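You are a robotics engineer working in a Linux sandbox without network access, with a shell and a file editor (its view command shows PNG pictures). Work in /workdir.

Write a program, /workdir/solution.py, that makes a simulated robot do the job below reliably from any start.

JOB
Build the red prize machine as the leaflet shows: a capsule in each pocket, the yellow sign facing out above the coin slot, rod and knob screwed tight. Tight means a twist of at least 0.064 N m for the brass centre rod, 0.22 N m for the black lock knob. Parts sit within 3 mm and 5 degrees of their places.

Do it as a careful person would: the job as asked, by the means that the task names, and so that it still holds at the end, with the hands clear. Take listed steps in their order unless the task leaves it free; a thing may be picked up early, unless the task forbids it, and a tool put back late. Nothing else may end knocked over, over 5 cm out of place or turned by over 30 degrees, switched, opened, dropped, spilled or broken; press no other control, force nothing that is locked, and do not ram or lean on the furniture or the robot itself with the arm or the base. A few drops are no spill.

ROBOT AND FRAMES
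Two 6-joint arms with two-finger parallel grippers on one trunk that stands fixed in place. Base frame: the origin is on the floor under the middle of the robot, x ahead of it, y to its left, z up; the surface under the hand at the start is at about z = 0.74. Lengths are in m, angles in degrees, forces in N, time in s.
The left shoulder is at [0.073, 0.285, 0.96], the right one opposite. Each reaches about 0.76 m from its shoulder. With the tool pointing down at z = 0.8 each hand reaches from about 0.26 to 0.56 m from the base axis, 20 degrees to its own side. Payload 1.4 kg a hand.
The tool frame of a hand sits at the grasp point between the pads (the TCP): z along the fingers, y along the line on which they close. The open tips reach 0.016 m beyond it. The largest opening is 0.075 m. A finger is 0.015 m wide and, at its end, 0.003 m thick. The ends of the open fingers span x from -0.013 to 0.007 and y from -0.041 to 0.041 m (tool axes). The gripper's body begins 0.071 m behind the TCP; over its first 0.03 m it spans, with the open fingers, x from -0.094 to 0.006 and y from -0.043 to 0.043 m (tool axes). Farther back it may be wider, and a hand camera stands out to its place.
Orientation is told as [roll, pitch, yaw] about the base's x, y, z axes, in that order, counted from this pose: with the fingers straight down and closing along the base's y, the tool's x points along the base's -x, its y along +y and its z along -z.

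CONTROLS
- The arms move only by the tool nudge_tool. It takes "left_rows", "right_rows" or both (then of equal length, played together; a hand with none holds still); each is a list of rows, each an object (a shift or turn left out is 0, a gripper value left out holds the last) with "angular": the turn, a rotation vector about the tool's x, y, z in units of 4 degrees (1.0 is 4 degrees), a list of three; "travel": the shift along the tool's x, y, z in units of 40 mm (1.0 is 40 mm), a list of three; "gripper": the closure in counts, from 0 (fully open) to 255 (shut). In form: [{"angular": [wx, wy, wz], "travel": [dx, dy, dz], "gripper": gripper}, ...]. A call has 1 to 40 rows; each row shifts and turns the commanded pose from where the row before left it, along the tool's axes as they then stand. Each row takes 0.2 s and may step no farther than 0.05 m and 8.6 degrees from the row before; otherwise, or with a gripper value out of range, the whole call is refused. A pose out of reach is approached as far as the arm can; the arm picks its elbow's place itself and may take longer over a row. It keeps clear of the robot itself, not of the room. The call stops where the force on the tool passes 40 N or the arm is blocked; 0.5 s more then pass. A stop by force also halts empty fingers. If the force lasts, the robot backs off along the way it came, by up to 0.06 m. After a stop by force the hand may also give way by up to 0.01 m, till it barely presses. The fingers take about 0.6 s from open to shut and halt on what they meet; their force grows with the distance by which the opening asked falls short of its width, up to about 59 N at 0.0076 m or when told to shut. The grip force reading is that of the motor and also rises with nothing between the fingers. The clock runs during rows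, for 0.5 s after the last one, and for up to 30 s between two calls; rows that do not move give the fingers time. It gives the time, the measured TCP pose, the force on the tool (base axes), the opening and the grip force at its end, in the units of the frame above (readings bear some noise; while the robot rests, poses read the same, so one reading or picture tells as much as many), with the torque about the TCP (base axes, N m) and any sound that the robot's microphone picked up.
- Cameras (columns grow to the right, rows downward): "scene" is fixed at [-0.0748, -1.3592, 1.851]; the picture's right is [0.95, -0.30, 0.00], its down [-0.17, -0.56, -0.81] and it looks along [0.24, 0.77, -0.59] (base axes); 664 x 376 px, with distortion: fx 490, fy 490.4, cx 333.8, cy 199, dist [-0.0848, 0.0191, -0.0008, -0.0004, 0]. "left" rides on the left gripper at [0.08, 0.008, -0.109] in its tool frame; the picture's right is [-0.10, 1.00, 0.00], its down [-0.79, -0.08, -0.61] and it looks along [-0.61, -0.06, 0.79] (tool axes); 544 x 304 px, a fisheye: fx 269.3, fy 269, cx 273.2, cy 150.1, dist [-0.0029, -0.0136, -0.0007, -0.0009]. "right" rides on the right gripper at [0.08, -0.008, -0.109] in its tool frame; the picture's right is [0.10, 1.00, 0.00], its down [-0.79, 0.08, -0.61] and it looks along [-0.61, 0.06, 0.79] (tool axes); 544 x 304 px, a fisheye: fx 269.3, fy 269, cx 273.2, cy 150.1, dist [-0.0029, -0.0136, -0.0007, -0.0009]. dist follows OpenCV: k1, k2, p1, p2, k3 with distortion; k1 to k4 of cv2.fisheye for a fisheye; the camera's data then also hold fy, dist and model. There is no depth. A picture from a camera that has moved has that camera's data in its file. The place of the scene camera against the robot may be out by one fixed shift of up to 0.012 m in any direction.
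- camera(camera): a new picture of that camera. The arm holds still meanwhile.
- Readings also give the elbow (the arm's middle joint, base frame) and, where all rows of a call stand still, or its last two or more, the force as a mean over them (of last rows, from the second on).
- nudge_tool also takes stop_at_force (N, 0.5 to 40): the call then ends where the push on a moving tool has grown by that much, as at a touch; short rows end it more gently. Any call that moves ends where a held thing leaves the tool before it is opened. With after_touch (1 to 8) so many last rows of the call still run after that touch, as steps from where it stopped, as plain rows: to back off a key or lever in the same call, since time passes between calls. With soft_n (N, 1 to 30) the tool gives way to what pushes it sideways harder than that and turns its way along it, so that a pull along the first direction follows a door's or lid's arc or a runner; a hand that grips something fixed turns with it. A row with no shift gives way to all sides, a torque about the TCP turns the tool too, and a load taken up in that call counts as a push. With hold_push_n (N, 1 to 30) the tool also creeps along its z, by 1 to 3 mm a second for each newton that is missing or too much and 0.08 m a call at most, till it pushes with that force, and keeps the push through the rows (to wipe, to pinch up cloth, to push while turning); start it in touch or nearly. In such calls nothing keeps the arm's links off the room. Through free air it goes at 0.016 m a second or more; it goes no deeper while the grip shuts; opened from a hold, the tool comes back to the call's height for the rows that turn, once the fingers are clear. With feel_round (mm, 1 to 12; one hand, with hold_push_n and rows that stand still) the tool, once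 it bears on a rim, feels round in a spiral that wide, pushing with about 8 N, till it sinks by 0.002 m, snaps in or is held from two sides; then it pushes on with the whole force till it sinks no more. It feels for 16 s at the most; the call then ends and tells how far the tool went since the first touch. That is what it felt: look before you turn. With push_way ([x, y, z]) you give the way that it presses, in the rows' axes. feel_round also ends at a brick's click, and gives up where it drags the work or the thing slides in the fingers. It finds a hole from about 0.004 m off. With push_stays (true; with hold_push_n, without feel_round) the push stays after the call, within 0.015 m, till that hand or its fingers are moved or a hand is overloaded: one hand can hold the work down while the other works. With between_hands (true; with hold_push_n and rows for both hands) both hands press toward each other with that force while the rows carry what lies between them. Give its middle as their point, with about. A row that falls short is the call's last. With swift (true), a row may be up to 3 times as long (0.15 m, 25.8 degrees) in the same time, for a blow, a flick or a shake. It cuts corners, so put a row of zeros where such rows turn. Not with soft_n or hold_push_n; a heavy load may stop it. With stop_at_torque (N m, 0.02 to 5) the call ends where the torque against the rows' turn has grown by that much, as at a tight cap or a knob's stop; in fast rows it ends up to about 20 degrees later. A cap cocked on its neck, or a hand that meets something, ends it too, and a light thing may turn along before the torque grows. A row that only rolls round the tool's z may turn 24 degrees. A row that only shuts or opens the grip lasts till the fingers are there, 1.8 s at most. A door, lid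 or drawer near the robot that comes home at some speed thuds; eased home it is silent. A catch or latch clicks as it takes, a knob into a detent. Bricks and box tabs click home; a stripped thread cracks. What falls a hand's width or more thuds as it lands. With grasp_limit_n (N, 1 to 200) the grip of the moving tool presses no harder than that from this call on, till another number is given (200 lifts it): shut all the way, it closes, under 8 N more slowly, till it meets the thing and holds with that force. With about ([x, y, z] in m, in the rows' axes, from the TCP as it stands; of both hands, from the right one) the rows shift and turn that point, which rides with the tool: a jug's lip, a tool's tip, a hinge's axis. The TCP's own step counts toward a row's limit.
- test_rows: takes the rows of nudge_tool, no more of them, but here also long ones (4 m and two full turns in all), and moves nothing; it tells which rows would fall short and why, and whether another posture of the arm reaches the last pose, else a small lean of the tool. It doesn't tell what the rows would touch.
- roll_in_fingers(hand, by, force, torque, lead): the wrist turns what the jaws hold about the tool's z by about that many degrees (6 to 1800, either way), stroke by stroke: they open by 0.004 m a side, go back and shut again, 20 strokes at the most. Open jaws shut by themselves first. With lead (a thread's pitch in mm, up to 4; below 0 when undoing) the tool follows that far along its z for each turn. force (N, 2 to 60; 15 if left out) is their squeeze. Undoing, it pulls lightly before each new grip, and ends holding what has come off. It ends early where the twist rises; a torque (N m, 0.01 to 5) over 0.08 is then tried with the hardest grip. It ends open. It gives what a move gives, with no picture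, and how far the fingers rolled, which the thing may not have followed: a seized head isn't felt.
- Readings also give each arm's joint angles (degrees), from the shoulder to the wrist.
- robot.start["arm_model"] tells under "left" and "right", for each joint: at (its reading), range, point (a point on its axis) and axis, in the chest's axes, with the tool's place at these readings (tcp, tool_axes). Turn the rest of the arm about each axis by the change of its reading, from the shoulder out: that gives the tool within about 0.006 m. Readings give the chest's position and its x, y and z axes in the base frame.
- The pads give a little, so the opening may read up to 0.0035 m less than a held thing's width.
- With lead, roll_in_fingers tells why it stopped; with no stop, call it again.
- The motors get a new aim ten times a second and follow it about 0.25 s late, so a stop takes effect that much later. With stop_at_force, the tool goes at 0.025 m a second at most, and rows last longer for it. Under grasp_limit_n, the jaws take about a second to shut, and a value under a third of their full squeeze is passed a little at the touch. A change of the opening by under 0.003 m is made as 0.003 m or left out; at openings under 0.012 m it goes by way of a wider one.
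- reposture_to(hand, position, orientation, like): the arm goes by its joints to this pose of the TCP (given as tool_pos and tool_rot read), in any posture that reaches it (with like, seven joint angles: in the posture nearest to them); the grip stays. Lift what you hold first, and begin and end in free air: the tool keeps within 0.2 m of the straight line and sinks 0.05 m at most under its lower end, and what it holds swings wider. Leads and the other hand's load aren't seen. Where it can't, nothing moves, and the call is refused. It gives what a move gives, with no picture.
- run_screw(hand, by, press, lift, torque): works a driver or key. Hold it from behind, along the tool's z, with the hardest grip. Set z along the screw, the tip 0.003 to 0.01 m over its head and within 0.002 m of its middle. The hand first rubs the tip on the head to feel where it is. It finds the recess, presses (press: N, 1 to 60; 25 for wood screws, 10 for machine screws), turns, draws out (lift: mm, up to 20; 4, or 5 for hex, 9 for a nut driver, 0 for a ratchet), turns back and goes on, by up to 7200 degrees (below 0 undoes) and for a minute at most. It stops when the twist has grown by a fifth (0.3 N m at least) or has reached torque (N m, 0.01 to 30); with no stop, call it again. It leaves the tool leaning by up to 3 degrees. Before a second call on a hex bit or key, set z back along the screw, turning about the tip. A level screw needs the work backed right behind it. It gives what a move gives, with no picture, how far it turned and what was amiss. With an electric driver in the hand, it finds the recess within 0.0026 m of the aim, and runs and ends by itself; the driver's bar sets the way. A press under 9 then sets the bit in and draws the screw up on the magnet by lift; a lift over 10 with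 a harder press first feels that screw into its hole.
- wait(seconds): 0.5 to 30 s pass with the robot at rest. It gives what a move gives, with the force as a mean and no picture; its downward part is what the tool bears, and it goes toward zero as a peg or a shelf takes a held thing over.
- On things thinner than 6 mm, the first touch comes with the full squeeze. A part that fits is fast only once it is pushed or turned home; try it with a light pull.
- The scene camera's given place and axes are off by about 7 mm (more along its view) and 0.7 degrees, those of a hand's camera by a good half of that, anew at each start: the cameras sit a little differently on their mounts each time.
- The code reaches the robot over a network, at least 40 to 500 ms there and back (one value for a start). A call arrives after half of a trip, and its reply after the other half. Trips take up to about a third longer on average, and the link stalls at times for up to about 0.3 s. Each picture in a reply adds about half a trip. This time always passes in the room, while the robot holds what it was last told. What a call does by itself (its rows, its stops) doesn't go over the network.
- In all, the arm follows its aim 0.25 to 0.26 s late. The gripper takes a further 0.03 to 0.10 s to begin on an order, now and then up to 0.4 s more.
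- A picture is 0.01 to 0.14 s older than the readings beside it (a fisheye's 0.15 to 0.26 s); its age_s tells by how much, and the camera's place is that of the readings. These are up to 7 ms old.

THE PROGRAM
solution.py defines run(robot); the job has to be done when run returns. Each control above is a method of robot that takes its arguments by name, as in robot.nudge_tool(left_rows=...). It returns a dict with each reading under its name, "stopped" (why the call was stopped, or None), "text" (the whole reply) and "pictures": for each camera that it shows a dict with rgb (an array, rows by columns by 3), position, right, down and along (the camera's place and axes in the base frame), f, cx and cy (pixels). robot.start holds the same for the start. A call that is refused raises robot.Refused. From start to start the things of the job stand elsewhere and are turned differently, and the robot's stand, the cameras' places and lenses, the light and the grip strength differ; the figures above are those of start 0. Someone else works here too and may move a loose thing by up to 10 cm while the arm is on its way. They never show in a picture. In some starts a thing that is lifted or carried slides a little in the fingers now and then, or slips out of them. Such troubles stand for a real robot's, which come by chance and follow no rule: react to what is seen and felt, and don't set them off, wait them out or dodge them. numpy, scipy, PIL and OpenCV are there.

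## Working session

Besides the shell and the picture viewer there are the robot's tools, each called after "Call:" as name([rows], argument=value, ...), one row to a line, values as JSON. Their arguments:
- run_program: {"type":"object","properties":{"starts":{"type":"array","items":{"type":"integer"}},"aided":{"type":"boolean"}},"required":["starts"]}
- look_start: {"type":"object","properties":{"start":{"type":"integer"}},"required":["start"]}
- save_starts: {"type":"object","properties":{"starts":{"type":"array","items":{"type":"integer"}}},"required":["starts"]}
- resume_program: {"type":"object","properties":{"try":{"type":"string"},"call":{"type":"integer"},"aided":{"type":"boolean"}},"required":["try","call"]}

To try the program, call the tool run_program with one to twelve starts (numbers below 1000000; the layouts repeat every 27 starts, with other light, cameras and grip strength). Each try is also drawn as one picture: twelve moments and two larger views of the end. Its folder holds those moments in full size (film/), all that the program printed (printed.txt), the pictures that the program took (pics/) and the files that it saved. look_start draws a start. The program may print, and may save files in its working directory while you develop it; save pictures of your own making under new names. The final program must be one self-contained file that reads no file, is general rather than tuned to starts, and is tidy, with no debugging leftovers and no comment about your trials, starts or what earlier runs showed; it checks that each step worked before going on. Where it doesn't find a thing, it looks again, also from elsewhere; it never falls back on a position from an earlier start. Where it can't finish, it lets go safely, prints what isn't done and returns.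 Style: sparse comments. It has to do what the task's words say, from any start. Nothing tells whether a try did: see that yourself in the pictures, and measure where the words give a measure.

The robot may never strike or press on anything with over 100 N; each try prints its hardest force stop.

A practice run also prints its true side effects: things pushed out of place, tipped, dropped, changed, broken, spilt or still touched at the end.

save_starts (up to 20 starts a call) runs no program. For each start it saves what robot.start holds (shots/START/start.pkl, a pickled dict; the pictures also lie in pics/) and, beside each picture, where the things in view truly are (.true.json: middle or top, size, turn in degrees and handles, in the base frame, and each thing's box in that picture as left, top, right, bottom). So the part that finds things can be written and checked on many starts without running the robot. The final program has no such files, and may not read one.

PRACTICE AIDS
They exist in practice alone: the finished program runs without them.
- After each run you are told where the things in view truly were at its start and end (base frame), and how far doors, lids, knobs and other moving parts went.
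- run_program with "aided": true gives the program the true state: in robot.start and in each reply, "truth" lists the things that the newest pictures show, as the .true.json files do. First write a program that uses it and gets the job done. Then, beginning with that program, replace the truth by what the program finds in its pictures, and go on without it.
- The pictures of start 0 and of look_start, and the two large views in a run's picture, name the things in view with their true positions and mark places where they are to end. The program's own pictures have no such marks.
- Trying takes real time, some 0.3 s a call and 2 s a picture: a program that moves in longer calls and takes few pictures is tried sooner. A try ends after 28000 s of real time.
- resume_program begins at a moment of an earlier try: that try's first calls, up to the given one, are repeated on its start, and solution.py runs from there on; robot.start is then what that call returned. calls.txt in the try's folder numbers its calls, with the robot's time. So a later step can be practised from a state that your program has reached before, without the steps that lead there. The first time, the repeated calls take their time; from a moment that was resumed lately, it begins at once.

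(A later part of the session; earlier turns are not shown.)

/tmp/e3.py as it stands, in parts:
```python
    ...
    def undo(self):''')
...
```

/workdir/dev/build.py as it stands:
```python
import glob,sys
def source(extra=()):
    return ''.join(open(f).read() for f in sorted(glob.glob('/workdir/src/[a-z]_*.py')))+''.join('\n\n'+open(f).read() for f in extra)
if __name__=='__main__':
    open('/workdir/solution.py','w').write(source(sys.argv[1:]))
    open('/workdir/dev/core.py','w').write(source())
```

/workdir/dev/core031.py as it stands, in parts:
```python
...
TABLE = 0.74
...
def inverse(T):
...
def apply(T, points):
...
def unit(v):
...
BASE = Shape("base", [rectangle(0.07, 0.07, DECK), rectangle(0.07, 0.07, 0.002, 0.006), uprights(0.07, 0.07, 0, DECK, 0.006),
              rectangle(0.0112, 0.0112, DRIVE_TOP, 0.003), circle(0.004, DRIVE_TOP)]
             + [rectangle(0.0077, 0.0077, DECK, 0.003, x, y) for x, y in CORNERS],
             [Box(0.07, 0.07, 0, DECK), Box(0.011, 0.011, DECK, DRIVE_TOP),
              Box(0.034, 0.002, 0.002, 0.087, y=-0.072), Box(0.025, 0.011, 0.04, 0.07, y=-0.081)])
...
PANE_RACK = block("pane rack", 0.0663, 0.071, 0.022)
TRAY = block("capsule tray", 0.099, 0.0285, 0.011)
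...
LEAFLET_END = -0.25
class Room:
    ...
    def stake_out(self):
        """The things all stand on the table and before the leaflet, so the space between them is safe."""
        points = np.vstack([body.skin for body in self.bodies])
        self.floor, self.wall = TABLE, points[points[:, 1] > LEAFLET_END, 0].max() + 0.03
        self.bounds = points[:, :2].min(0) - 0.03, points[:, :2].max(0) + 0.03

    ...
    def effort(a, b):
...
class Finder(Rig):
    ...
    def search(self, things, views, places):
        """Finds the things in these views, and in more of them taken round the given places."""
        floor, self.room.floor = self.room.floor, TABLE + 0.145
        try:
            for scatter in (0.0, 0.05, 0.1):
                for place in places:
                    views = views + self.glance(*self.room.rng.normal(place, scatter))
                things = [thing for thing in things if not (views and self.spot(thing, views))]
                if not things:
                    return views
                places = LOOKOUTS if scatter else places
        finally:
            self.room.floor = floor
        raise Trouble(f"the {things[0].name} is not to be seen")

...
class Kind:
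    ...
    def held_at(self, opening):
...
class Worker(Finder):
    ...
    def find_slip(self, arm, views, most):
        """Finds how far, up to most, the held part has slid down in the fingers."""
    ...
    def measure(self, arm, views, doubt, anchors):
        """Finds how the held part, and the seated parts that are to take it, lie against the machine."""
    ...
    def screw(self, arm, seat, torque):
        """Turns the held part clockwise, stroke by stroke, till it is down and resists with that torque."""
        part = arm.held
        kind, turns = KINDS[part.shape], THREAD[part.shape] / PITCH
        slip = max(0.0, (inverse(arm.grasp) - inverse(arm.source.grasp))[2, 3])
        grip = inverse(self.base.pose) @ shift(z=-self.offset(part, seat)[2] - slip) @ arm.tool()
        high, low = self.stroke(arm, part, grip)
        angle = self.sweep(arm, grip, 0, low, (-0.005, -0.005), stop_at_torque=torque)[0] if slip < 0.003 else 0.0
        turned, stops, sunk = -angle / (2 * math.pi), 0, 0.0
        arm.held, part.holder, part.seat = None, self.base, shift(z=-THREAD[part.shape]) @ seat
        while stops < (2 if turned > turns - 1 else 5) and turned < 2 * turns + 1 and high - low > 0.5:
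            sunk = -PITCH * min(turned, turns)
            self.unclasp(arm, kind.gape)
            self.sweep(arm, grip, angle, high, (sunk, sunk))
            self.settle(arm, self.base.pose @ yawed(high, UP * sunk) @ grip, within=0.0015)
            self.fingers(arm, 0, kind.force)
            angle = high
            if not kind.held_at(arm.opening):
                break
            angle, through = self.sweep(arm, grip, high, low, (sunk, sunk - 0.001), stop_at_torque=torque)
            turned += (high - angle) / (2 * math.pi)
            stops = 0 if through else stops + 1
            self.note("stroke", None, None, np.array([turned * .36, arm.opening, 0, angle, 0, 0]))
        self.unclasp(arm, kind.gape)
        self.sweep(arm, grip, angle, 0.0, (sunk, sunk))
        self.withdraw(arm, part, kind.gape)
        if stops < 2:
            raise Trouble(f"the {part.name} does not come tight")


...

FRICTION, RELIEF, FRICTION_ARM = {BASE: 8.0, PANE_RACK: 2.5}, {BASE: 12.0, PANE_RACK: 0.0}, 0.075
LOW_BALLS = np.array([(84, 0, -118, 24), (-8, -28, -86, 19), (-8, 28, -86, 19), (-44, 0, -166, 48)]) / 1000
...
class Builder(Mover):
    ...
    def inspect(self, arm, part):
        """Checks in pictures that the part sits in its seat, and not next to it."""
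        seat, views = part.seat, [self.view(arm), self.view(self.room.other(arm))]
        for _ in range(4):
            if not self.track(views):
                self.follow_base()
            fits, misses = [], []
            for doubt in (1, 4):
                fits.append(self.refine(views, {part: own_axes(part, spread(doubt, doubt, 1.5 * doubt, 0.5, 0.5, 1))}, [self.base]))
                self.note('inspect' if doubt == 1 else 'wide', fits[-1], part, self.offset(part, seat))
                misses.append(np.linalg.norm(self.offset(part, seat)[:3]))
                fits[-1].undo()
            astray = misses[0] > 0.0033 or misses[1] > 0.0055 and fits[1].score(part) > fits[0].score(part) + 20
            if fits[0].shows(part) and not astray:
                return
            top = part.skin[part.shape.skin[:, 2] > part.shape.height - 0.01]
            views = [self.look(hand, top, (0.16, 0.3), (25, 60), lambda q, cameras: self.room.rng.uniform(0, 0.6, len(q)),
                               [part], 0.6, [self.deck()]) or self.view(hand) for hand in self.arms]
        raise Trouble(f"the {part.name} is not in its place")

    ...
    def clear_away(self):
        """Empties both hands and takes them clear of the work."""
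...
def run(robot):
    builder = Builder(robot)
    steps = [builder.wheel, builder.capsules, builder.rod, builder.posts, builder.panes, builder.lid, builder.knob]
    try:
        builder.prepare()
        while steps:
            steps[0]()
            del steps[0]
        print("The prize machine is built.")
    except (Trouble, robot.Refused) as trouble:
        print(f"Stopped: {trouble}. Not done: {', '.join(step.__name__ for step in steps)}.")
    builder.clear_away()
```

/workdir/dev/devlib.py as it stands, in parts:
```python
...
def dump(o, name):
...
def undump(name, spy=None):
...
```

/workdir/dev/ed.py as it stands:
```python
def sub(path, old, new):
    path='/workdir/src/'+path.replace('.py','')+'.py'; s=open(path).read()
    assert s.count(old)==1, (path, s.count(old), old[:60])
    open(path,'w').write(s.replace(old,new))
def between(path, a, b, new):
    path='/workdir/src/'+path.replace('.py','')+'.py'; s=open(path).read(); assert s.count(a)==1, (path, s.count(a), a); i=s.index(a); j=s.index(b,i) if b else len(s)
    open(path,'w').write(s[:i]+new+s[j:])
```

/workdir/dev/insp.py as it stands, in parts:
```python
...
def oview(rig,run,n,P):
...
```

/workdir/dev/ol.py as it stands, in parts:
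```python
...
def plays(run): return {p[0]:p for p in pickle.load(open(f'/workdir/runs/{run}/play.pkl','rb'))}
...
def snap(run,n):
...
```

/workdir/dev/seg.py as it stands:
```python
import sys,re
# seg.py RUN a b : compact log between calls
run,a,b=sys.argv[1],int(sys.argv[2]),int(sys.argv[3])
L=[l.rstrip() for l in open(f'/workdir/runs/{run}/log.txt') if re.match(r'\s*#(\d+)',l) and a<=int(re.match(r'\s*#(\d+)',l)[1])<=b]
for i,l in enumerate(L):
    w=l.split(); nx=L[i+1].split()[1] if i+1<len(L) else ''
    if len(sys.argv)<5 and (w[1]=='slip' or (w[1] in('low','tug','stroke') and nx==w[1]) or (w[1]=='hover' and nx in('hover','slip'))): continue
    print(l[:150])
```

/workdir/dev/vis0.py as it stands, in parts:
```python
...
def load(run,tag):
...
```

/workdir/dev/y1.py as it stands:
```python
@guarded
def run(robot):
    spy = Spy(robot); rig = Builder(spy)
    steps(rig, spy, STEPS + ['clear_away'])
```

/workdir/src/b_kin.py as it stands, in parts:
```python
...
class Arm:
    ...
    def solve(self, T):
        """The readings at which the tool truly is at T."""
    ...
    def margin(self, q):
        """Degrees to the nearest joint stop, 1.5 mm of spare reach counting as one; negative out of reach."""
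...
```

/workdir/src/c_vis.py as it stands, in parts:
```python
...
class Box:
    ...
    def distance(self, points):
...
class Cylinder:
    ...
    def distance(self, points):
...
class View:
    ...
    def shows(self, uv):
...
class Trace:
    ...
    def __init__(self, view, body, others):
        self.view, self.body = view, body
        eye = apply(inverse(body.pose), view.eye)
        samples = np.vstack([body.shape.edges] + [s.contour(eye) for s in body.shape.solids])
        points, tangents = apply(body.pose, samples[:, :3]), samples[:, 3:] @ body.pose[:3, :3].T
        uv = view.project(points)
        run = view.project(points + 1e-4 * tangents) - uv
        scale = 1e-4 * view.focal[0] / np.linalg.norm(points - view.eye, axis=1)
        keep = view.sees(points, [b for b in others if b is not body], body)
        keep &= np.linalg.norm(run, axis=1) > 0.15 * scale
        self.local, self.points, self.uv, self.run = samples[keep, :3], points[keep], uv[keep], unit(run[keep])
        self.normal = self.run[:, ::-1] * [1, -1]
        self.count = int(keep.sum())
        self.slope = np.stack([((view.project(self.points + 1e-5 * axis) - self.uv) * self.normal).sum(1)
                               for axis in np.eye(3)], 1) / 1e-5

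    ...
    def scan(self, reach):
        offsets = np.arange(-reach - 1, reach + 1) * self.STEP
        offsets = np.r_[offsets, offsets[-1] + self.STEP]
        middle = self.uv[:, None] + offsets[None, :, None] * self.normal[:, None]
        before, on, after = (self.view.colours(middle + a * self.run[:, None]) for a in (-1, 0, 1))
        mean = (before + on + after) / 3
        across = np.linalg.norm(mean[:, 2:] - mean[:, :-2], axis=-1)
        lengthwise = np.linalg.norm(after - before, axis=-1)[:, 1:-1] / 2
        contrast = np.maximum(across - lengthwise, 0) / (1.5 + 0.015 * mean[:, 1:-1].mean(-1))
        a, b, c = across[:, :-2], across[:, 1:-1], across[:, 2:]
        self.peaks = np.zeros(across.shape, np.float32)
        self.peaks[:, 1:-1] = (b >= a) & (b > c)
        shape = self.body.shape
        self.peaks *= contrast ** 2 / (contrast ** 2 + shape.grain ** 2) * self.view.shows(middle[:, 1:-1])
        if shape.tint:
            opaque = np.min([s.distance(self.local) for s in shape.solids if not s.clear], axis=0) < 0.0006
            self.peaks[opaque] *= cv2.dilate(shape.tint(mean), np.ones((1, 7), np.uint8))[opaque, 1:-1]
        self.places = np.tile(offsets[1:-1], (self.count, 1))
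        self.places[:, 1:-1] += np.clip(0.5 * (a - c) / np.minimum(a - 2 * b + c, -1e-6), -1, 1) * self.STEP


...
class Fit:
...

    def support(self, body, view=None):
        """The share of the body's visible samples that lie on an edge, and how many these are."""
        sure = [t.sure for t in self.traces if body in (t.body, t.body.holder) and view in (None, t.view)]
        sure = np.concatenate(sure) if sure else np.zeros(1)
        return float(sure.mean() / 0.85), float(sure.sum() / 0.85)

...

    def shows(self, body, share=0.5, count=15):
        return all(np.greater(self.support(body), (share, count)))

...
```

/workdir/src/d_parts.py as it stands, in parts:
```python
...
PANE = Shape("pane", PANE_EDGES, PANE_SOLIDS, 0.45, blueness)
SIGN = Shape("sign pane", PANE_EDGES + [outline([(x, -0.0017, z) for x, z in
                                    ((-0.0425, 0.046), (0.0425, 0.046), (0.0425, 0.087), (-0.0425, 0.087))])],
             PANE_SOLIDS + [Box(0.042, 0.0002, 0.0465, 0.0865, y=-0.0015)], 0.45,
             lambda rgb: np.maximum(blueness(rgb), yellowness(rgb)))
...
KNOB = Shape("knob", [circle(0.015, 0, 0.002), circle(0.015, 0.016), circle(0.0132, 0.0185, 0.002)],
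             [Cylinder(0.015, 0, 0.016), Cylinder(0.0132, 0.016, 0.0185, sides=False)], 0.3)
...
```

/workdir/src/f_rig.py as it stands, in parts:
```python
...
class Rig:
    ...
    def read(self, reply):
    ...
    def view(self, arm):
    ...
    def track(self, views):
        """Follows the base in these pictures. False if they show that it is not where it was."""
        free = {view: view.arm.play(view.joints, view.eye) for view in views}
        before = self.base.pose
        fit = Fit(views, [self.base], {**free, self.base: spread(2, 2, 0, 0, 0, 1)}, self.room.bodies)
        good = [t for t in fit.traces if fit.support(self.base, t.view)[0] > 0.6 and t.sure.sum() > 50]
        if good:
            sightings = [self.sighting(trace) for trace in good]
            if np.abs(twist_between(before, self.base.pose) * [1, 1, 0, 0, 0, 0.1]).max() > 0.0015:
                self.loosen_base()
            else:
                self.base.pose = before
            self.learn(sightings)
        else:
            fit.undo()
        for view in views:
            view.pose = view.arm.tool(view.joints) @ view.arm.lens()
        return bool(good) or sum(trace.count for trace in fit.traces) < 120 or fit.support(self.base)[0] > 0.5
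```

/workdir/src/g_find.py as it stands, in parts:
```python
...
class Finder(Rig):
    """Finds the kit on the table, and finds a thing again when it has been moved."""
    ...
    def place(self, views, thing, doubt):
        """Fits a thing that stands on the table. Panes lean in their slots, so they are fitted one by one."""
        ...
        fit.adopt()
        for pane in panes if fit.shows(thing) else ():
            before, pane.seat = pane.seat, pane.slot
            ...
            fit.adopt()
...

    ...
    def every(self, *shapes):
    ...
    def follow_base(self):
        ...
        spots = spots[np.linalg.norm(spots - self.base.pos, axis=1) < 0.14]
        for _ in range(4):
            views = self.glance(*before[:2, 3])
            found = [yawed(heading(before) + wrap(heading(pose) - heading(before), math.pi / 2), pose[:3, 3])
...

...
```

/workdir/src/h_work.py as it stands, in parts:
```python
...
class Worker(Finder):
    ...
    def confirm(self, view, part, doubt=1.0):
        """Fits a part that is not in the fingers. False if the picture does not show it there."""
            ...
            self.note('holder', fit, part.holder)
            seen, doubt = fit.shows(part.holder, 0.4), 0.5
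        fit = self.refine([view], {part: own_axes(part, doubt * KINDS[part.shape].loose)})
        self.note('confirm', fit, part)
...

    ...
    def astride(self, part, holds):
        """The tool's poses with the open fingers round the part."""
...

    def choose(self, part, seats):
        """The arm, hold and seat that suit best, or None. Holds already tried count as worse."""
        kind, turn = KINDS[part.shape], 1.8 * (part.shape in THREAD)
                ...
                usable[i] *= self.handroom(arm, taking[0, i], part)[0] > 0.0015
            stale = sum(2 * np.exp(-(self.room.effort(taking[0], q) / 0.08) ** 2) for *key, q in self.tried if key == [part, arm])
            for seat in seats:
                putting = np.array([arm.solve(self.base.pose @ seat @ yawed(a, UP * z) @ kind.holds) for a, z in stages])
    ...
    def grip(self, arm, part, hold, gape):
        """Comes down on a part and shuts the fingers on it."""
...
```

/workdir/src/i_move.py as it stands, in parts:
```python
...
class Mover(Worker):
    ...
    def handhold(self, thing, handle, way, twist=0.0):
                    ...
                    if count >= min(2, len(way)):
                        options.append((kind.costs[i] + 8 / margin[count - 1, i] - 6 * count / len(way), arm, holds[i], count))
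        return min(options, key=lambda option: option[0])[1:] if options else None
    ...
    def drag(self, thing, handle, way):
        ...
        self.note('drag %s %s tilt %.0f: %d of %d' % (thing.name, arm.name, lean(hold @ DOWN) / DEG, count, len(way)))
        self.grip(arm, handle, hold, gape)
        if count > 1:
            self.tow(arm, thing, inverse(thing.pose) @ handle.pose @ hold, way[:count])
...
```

```bash
cd /workdir && cat > /tmp/e4.py <<'EOF'
exec(open('/workdir/dev/ed.py').read())
sub('c_vis','''        self.normal = self.run[:, ::-1] * [1, -1]
''','''        self.glaring = np.abs((unit(points - view.eye) * tangents)[keep, :2].sum(1)) > 0.78
        self.normal = self.run[:, ::-1] * [1, -1]
''')
sub('c_vis','''            opaque = np.min([s.distance(self.local) for s in shape.solids if not s.clear], axis=0) < 0.0006
            self.peaks[opaque] *= cv2.dilate(shape.tint(mean), np.ones((1, 7), np.uint8))[opaque, 1:-1]''',
'''            tinted = (np.min([s.distance(self.local) for s in shape.solids if not s.clear], axis=0) < 0.0006) & ~self.glaring
            self.peaks[tinted] *= cv2.dilate(shape.tint(mean), np.ones((1, 7), np.uint8))[tinted, 1:-1]''')
sub('c_vis','''    def support(self, body, view=None):
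        """The share of the body's visible samples that lie on an edge, and how many these are."""
        sure = [t.sure for t''','''    def support(self, body, view=None, above=-1.0):
        """The share of the body's visible samples that lie on an edge, and how many these are."""
        sure = [t.sure[t.local[:, 2] > above] for t''')
sub('c_vis','''        sure = np.concatenate(sure) if sure else np.zeros(1)
        return float(sure.mean() / 0.85), float(sure.sum() / 0.85)''','''        count = sum(some.sum() for some in sure) / 0.85
        return count / max(sum(map(len, sure)), 1), count''')
sub('c_vis','''    def shows(self, body, share=0.5, count=15):
        return all(np.greater(self.support(body), (share, count)))''','''    def shows(self, body, share=0.5, count=15, above=-1.0):
        return all(np.greater(self.support(body, above=above), (share, count)))

    @property
    def samples(self):
        return sum(trace.count for trace in self.traces)''')
sub('f_rig','sum(trace.count for trace in fit.traces) < 120','fit.samples < 120')
sub('h_work','''            seen, doubt = fit.shows(part.holder, 0.4), 0.5
''','''            if fit.samples < 70:
                fit.undo()
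            else:
                seen, doubt = fit.shows(part.holder, 0.4), 0.5
''')
sub('g_find','for pane in panes if fit.shows(thing) else ():','for pane in panes if fit.shows(thing, count=50) else ():')
sub('j_job','''        for _ in range(4):
            if not self.track(views):''','''        for share in (0.5, 0.47, 0.44, 0.4):
            if not self.track(views):''')
sub('j_job','if fits[0].shows(part) and not astray:','if fits[0].shows(part, share, above=0.09 if part.shape in (PANE, SIGN) else -1.0) and not astray:')
sub('h_work','''            stale = sum(2 * np.exp(-(self.room.effort(taking[0], q) / 0.08) ** 2) for *key, q in self.tried if key == [part, arm])
''','''            stale = self.staleness(part, arm, taking[0])
''')
sub('h_work','''    def choose(self, part, seats):
        """The arm, hold and seat that suit best, or None. Holds already tried count as worse."""''','''    def staleness(self, thing, arm, q):
        """A cost for postures like those in which the thing has been tried for."""
        return sum(2 * np.exp(-(self.room.effort(q, old) / 0.08) ** 2) for *key, old in self.tried if key == [thing, arm])

    def choose(self, part, seats):
        """The arm, hold and seat that suit best, or None."""''')
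sub('i_move','''                        options.append((kind.costs[i] + 8 / margin[count - 1, i] - 6 * count / len(way), arm, holds[i], count))''',
'''                        cost = kind.costs[i] + 8 / margin[count - 1, i] + self.staleness(thing, arm, q[0, i])
                        options.append((cost - 6 * count / len(way), arm, holds[i], count))''')
sub('i_move','''        self.grip(arm, handle, hold, gape)
''','''        self.tried.append((thing, arm, arm.solve(self.astride(handle, hold))))
        self.grip(arm, handle, hold, gape)
        self.tried.pop()
''')
sub('e_room','''        points = np.vstack([body.skin for body in self.bodies])
        self.floor, self.wall = TABLE, points[points[:, 1] > LEAFLET_END, 0].max() + 0.03
''','''        points, large = (np.vstack([body.skin for body in self.bodies if body.shape is not but]) for but in (None, KNOB))
        self.floor, self.wall = TABLE, large[large[:, 1] > LEAFLET_END, 0].max() + 0.03
''')
EOF
python3 /tmp/e4.py; cat > /tmp/t9.py <<'EOF'
exec(open('/workdir/dev/rk.py').read())
def nt(self,tag,fit=None,part=None,off=None): print(tag,'%.2f/%d'%fit.support(part),end='; ')
Finder.note=nt
import re
for d in sorted(glob.glob('/workdir/runs/031*')):
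    run=d.split('/')[-1]
    if not os.path.exists(d+'/ck_posts.pkl'): continue
    n0,rig=undump(d+f'/ck_posts.pkl'); P=plays(run); ns=[]
    for l in open(d+'/log.txt'):
        w=l.split()
        if l.startswith('#') and int(w[0][1:])>n0:
            if w[1] in('tug','slip') : break
            if w[1]=='confirm' and w[2]=='sign': ns.append(int(w[0][1:]))
    sign=rig.every(SIGN)[0]; p0=apply(sign.pose,(0,0,.085))
    for n in ns[:7]:
        v=oview(rig,run,n,P); print(run[-2:],n,v.arm.name[0],end=' ')
        print(rig.confirm(v,sign,1.0 if P[n-1][-1]>0.03 or 1 else .4),(apply(sign.pose,(0,0,.085))-p0)*1e3)
EOF
time python3 /tmp/t9.py
```

```text
59 697 r holder 0.75/155; confirm 0.74/149; True [-1.82 -1.91 -0.01]
59 701 r holder 0.63/37; confirm 0.68/96; True [-1.21  0.24 -0.02]
59 710 r holder 0.78/167; confirm 0.81/162; True [-12.6   -6.54  -0.27]
59 714 r holder 0.71/60; confirm 0.88/72; True [-10.31  -4.79  -0.2 ]
62 638 r holder 0.90/188; confirm 0.80/161; True [-1.99 -0.6  -0.01]
62 642 r holder 0.00/0; confirm 0.60/83; True [-3.46  0.48  0.  ]
62 644 r holder 0.74/131; confirm 0.72/135; True [-3.52 -0.73 -0.01]
62 647 r holder 0.00/0; confirm 0.60/80; True [-4.6   0.99 -0.  ]
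62 649 r holder 0.69/153; confirm 0.69/139; True [-4.45  1.06  0.  ]
62 652 r holder 0.00/0; confirm 0.60/80; True [-5.09  2.23 -0.01]
62 654 r holder 0.74/142; confirm 0.72/145; True [-3.55 -0.04 -0.  ]
64 723 r holder 0.43/99; confirm 0.37/74; False [0. 0. 0.]
64 729 r holder 0.47/94; confirm 0.50/100; True [ 1.84 -8.64 -0.08]
64 732 r holder 0.19/2; confirm 0.72/62; True [  4.1  -10.19  -0.24]
64 734 r holder 0.50/101; confirm 0.75/150; True [  0.83 -17.86  -0.12]
64 739 r holder 0.22/4; confirm 0.79/65; True [  1.78 -21.25  -0.25]
64 741 r holder 0.78/148; confirm 0.76/152; True [  0.63 -19.49  -0.05]
64 744 r holder 0.96/2; confirm 0.74/61; True [  2.32 -19.02  -0.14]
66 618 r holder 0.90/193; confirm 0.79/157; True [-3.57  0.52 -0.01]
66 623 r holder 0.00/0; confirm 0.69/79; True [-6.48  1.53  0.07]
66 625 r holder 0.83/222; confirm 0.92/184; True [-2.47 -2.14 -0.01]
66 628 r holder 0.00/0; confirm 0.65/77; True [-6.8  -3.25  0.15]
66 630 r holder 0.82/162; confirm 0.77/154; True [-5.3   0.45  0.  ]
66 633 r holder 0.00/0; confirm 0.71/85; True [-6.81  1.31  0.03]
66 635 r holder 0.89/152; confirm 0.85/171; True [-5.3   0.98  0.  ]
69 547 r holder 0.77/157; confirm 0.83/167; True [-3.43 -1.29  0.  ]
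69 568 r holder 0.84/223; confirm 0.88/177; True [-3.81 -0.42 -0.02]
69 573 l holder 0.81/17; confirm 0.92/59; True [-4.95  1.97  0.  ]
69 576 r holder 0.74/167; confirm 0.79/158; True [-5.01 -0.59  0.  ]
69 582 l holder 0.96/12; confirm 0.85/66; True [-4.59  2.63 -0.03]
69 585 r holder 0.83/123; confirm 0.74/147; True [-3.74 -0.39 -0.01]
69 589 l holder 0.97/13; confirm 0.90/60; True [-4.37  1.75 -0.01]
70 625 r holder 0.86/171; confirm 0.83/167; True [-2.59 -0.27  0.  ]
70 629 r holder 0.82/111; confirm 0.96/88; True [-0.65  0.55 -0.01]
72 576 r holder 0.67/142; confirm 0.79/156; True [-1.97  0.16  0.  ]
72 582 r holder 0.68/91; confirm 0.81/74; True [-1.25  0.93 -0.02]
73 552 r holder 0.74/168; confirm 0.70/141; True [-0.99  0.29  0.  ]
74 487 r holder 0.82/187; confirm 0.84/169; True [-3.69  1.3  -0.  ]
76 565 r holder 0.81/183; confirm 0.66/133; True [-2.73 -3.1  -0.03]
76 568 r holder 0.78/78; confirm 0.97/106; True [-1.68 -1.35 -0.03]
80 622 r holder 0.82/197; confirm 0.81/163; True [-0.19  0.91 -0.01]
80 626 r holder 0.79/120; confirm 0.88/79; True [ 1.81  1.25 -0.02]
real	0m13.330s
user	0m7.056s
sys	0m0.207s
```

```bash
cd /workdir && for k in "post rack" "capsule tray" "pane rack"; do grep -h "holder $k" runs/031_*/log.txt | awk '{print $5}' | awk -F/ '$2/($1+1e-9)>=70{print $1}' | sort -n | awk -v k="$k" '{a[NR]=$1} END{printf "%s n=%d: ",k,NR; for(i=1;i<=14;i++) printf "%s ",a[i]; print "median",a[int(NR/2)]}'; done; grep -h "spot" runs/031_*/log.txt | grep "pane rack" | awk 'substr($1,2)+0<100' | cut -c1-90; grep -h "spot\|drag" runs/031_start64/log.txt | head -12 | cut -c1-100; ls runs/031_start64 | grep -v "^[fs][0-9]"
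```

```text
post rack n=128: 0.50 0.57 0.60 0.64 0.64 0.68 0.70 0.71 0.71 0.72 0.73 0.73 0.73 0.73 median 0.84
capsule tray n=97: 0.50 0.52 0.54 0.54 0.56 0.56 0.57 0.57 0.58 0.58 0.58 0.58 0.58 0.58 median 0.65
pane rack n=254: 0.48 0.54 0.58 0.59 0.59 0.60 0.62 0.62 0.63 0.63 0.64 0.66 0.66 0.66 median 0.88
#50 spot 1.15 pane rack 0.86/124 0.82/121 0.84/131 0.84/127
#53 spot 1.14 pane rack 0.89/142 0.83/107 0.81/127 0.84/98
#50 spot 1.18 pane rack 0.80/117 0.85/130 0.93/108 0.89/109
#50 spot 1.13 pane rack 0.87/99 0.89/126 0.95/109 0.90/118
#59 spot 1.13 pane rack 0.89/146 0.82/105 0.93/137 0.81/76
#49 spot 1.17 pane rack 0.96/127 0.85/112 0.89/125 0.79/127
#49 spot 1.23 pane rack 0.92/127 0.87/137 0.86/87 0.89/127
#51 spot 1.14 pane rack 0.75/121 0.92/100 0.85/75 0.82/97
#55 spot 1.23 pane rack 0.86/139 0.91/126 0.83/137 0.88/122
#51 spot 1.26 pane rack 0.90/129 0.84/133 0.89/140 0.82/108
#50 spot 1.24 pane rack 0.83/131 0.83/135 0.81/100 0.82/111
#51 spot 1.16 pane rack 0.89/129 0.83/111 0.81/125 0.87/108
#50 spot 0.82 lid 0.94/227 0.92/254 0.93/258 0.91/251
#50 spot 0.87 wheel 0.97/253 0.93/233 0.92/276 0.94/282
#50 spot 0.76 knob 0.89/95 0.87/93 0.90/94 0.89/96
#50 spot 0.92 capsule tray 0.69/448 0.54/265 0.70/419 0.73/418
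#50 spot 1.05 post rack 0.88/656 0.83/550 0.84/292 0.87/435
#50 spot 1.18 pane rack 0.80/117 0.85/130 0.93/108 0.89/109
#73 drag base right tilt 50: 7 of 27
#101 drag base left tilt 50: 5 of 20
#127 drag base right tilt 40: 16 of 16
#171 drag base right tilt 30: 12 of 12
#727 spot 1.11 pane rack 0.84/111 0.94/110
#729 drag pane rack right tilt 50: 7 of 7
calls.txt
ck_capsules.pkl
ck_clear_away.pkl
ck_knob.pkl
ck_lid.pkl
ck_panes.pkl
ck_posts.pkl
ck_prepare.pkl
ck_rod.pkl
ck_wheel.pkl
film
film.png
log.txt
pics
play.pkl
printed.txt
solution.py
```

```bash
cd /workdir && python3 dev/seg.py 031_start62 1270 1330 | cut -c1-190 | tail -24; python3 dev/tugs.py base 031_start59 | cut -c1-250 | head -20
```

```text
#1287 stroke 2181.7 28.9 0.0 -113.7 0.0 0.0
  #1293 nudge_tool stopped in row 5 (left hand): the torque grew by the amount asked
#1293 stroke 2203.0 28.6 0.0 -6.2 0.0 0.0
  #1304 nudge_tool stopped in row 18 (left hand): the held thing left the tool
#1304 stroke 2329.9 0.0 0.0 -112.0 0.0 0.0
#1314 inspect knob 0.88/84 0.46/44 0.2 -0.3 1.1 0.4 -0.3 -0.0
#1314 wide knob 0.89/85 0.47/45 0.4 -0.5 1.2 0.3 -0.4 -0.0
031_start59 #71 r30: n91 p1.69 z-20/-2 j9 | #177 r10: n22 p1.20 z-18/-2 j9
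```

```bash
cd /workdir && cat > /tmp/e5.py <<'EOF'
exec(open('/workdir/dev/ed.py').read())
sub('h_work','fit.shows(part.holder, 0.4), 0.5','fit.shows(part.holder, 0.42 if part.holder.shape is TRAY else 0.54), 0.5')
sub('h_work','stops = 0 if through else stops + 1','stops = 0 if through else stops + kind.held_at(arm.opening)')
sub('i_move','{BASE: 8.0, PANE_RACK: 2.5}','{BASE: 9.5, PANE_RACK: 2.5}')
sub('j_job','''    builder.clear_away()
''','''    finally:
        builder.clear_away()
''')
EOF
python3 /tmp/e5.py; cat > dev/hv.py <<'EOF'
import sys
if len(sys.argv)>3: CORE=sys.argv[3]
exec(open('/workdir/dev/ol.py').read())
out={}
for d in sorted(glob.glob(f'/workdir/runs/{sys.argv[1]}*')):
    run=d.split('/')[-1]; L=[l.split() for l in open(d+'/log.txt') if l.startswith('#')]
    for a,w in zip(L,L[1:]):
        if a[1]=='slip' and w[1]=='hover' and w[2] in sys.argv[2].split(','):
            n=int(a[0][1:]); rig,arm,views=snap(run,n); part=arm.held
            rig.find_slip(arm,views,0.03); fit=rig.measure(arm,views,1.0,[])
            out[run,n]=(apply(inverse(rig.base.pose),part.pos)*1e3,[fit.support(part,v)[0] for v in views])
pickle.dump(out,open('/tmp/hv_%s.pkl'%('old' if len(sys.argv)>3 else 'new'),'wb'))
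EOF
(python3 dev/hv.py 031 pane,sign,capsule dev/core031.py & python3 dev/hv.py 031 pane,sign,capsule; wait); python3 -c "
import pickle,numpy as np
np.set_printoptions(precision=2,suppress=True)
a,b=(pickle.load(open('/tmp/hv_%s.pkl'%k,'rb')) for k in ('old','new'))
print(len(a))
for k in a:
    if np.abs(a[k][0]-b[k][0]).max()>1: print(k,a[k][0],np.array(a[k][1]),b[k][0],np.array(b[k][1]))
"
```

```text
97
```

```bash
cd /workdir && python3 dev/build.py dev/devlib.py dev/y1.py && python3 -m pyflakes dev/core.py 2>&1 | head; cp -r src dev/src_032; cp dev/core.py dev/core032.py; df -h . | tail -1
```

```text
python3.13: No module named pyflakes
/dev/vda        252G  4.3G   77G   6% /
```

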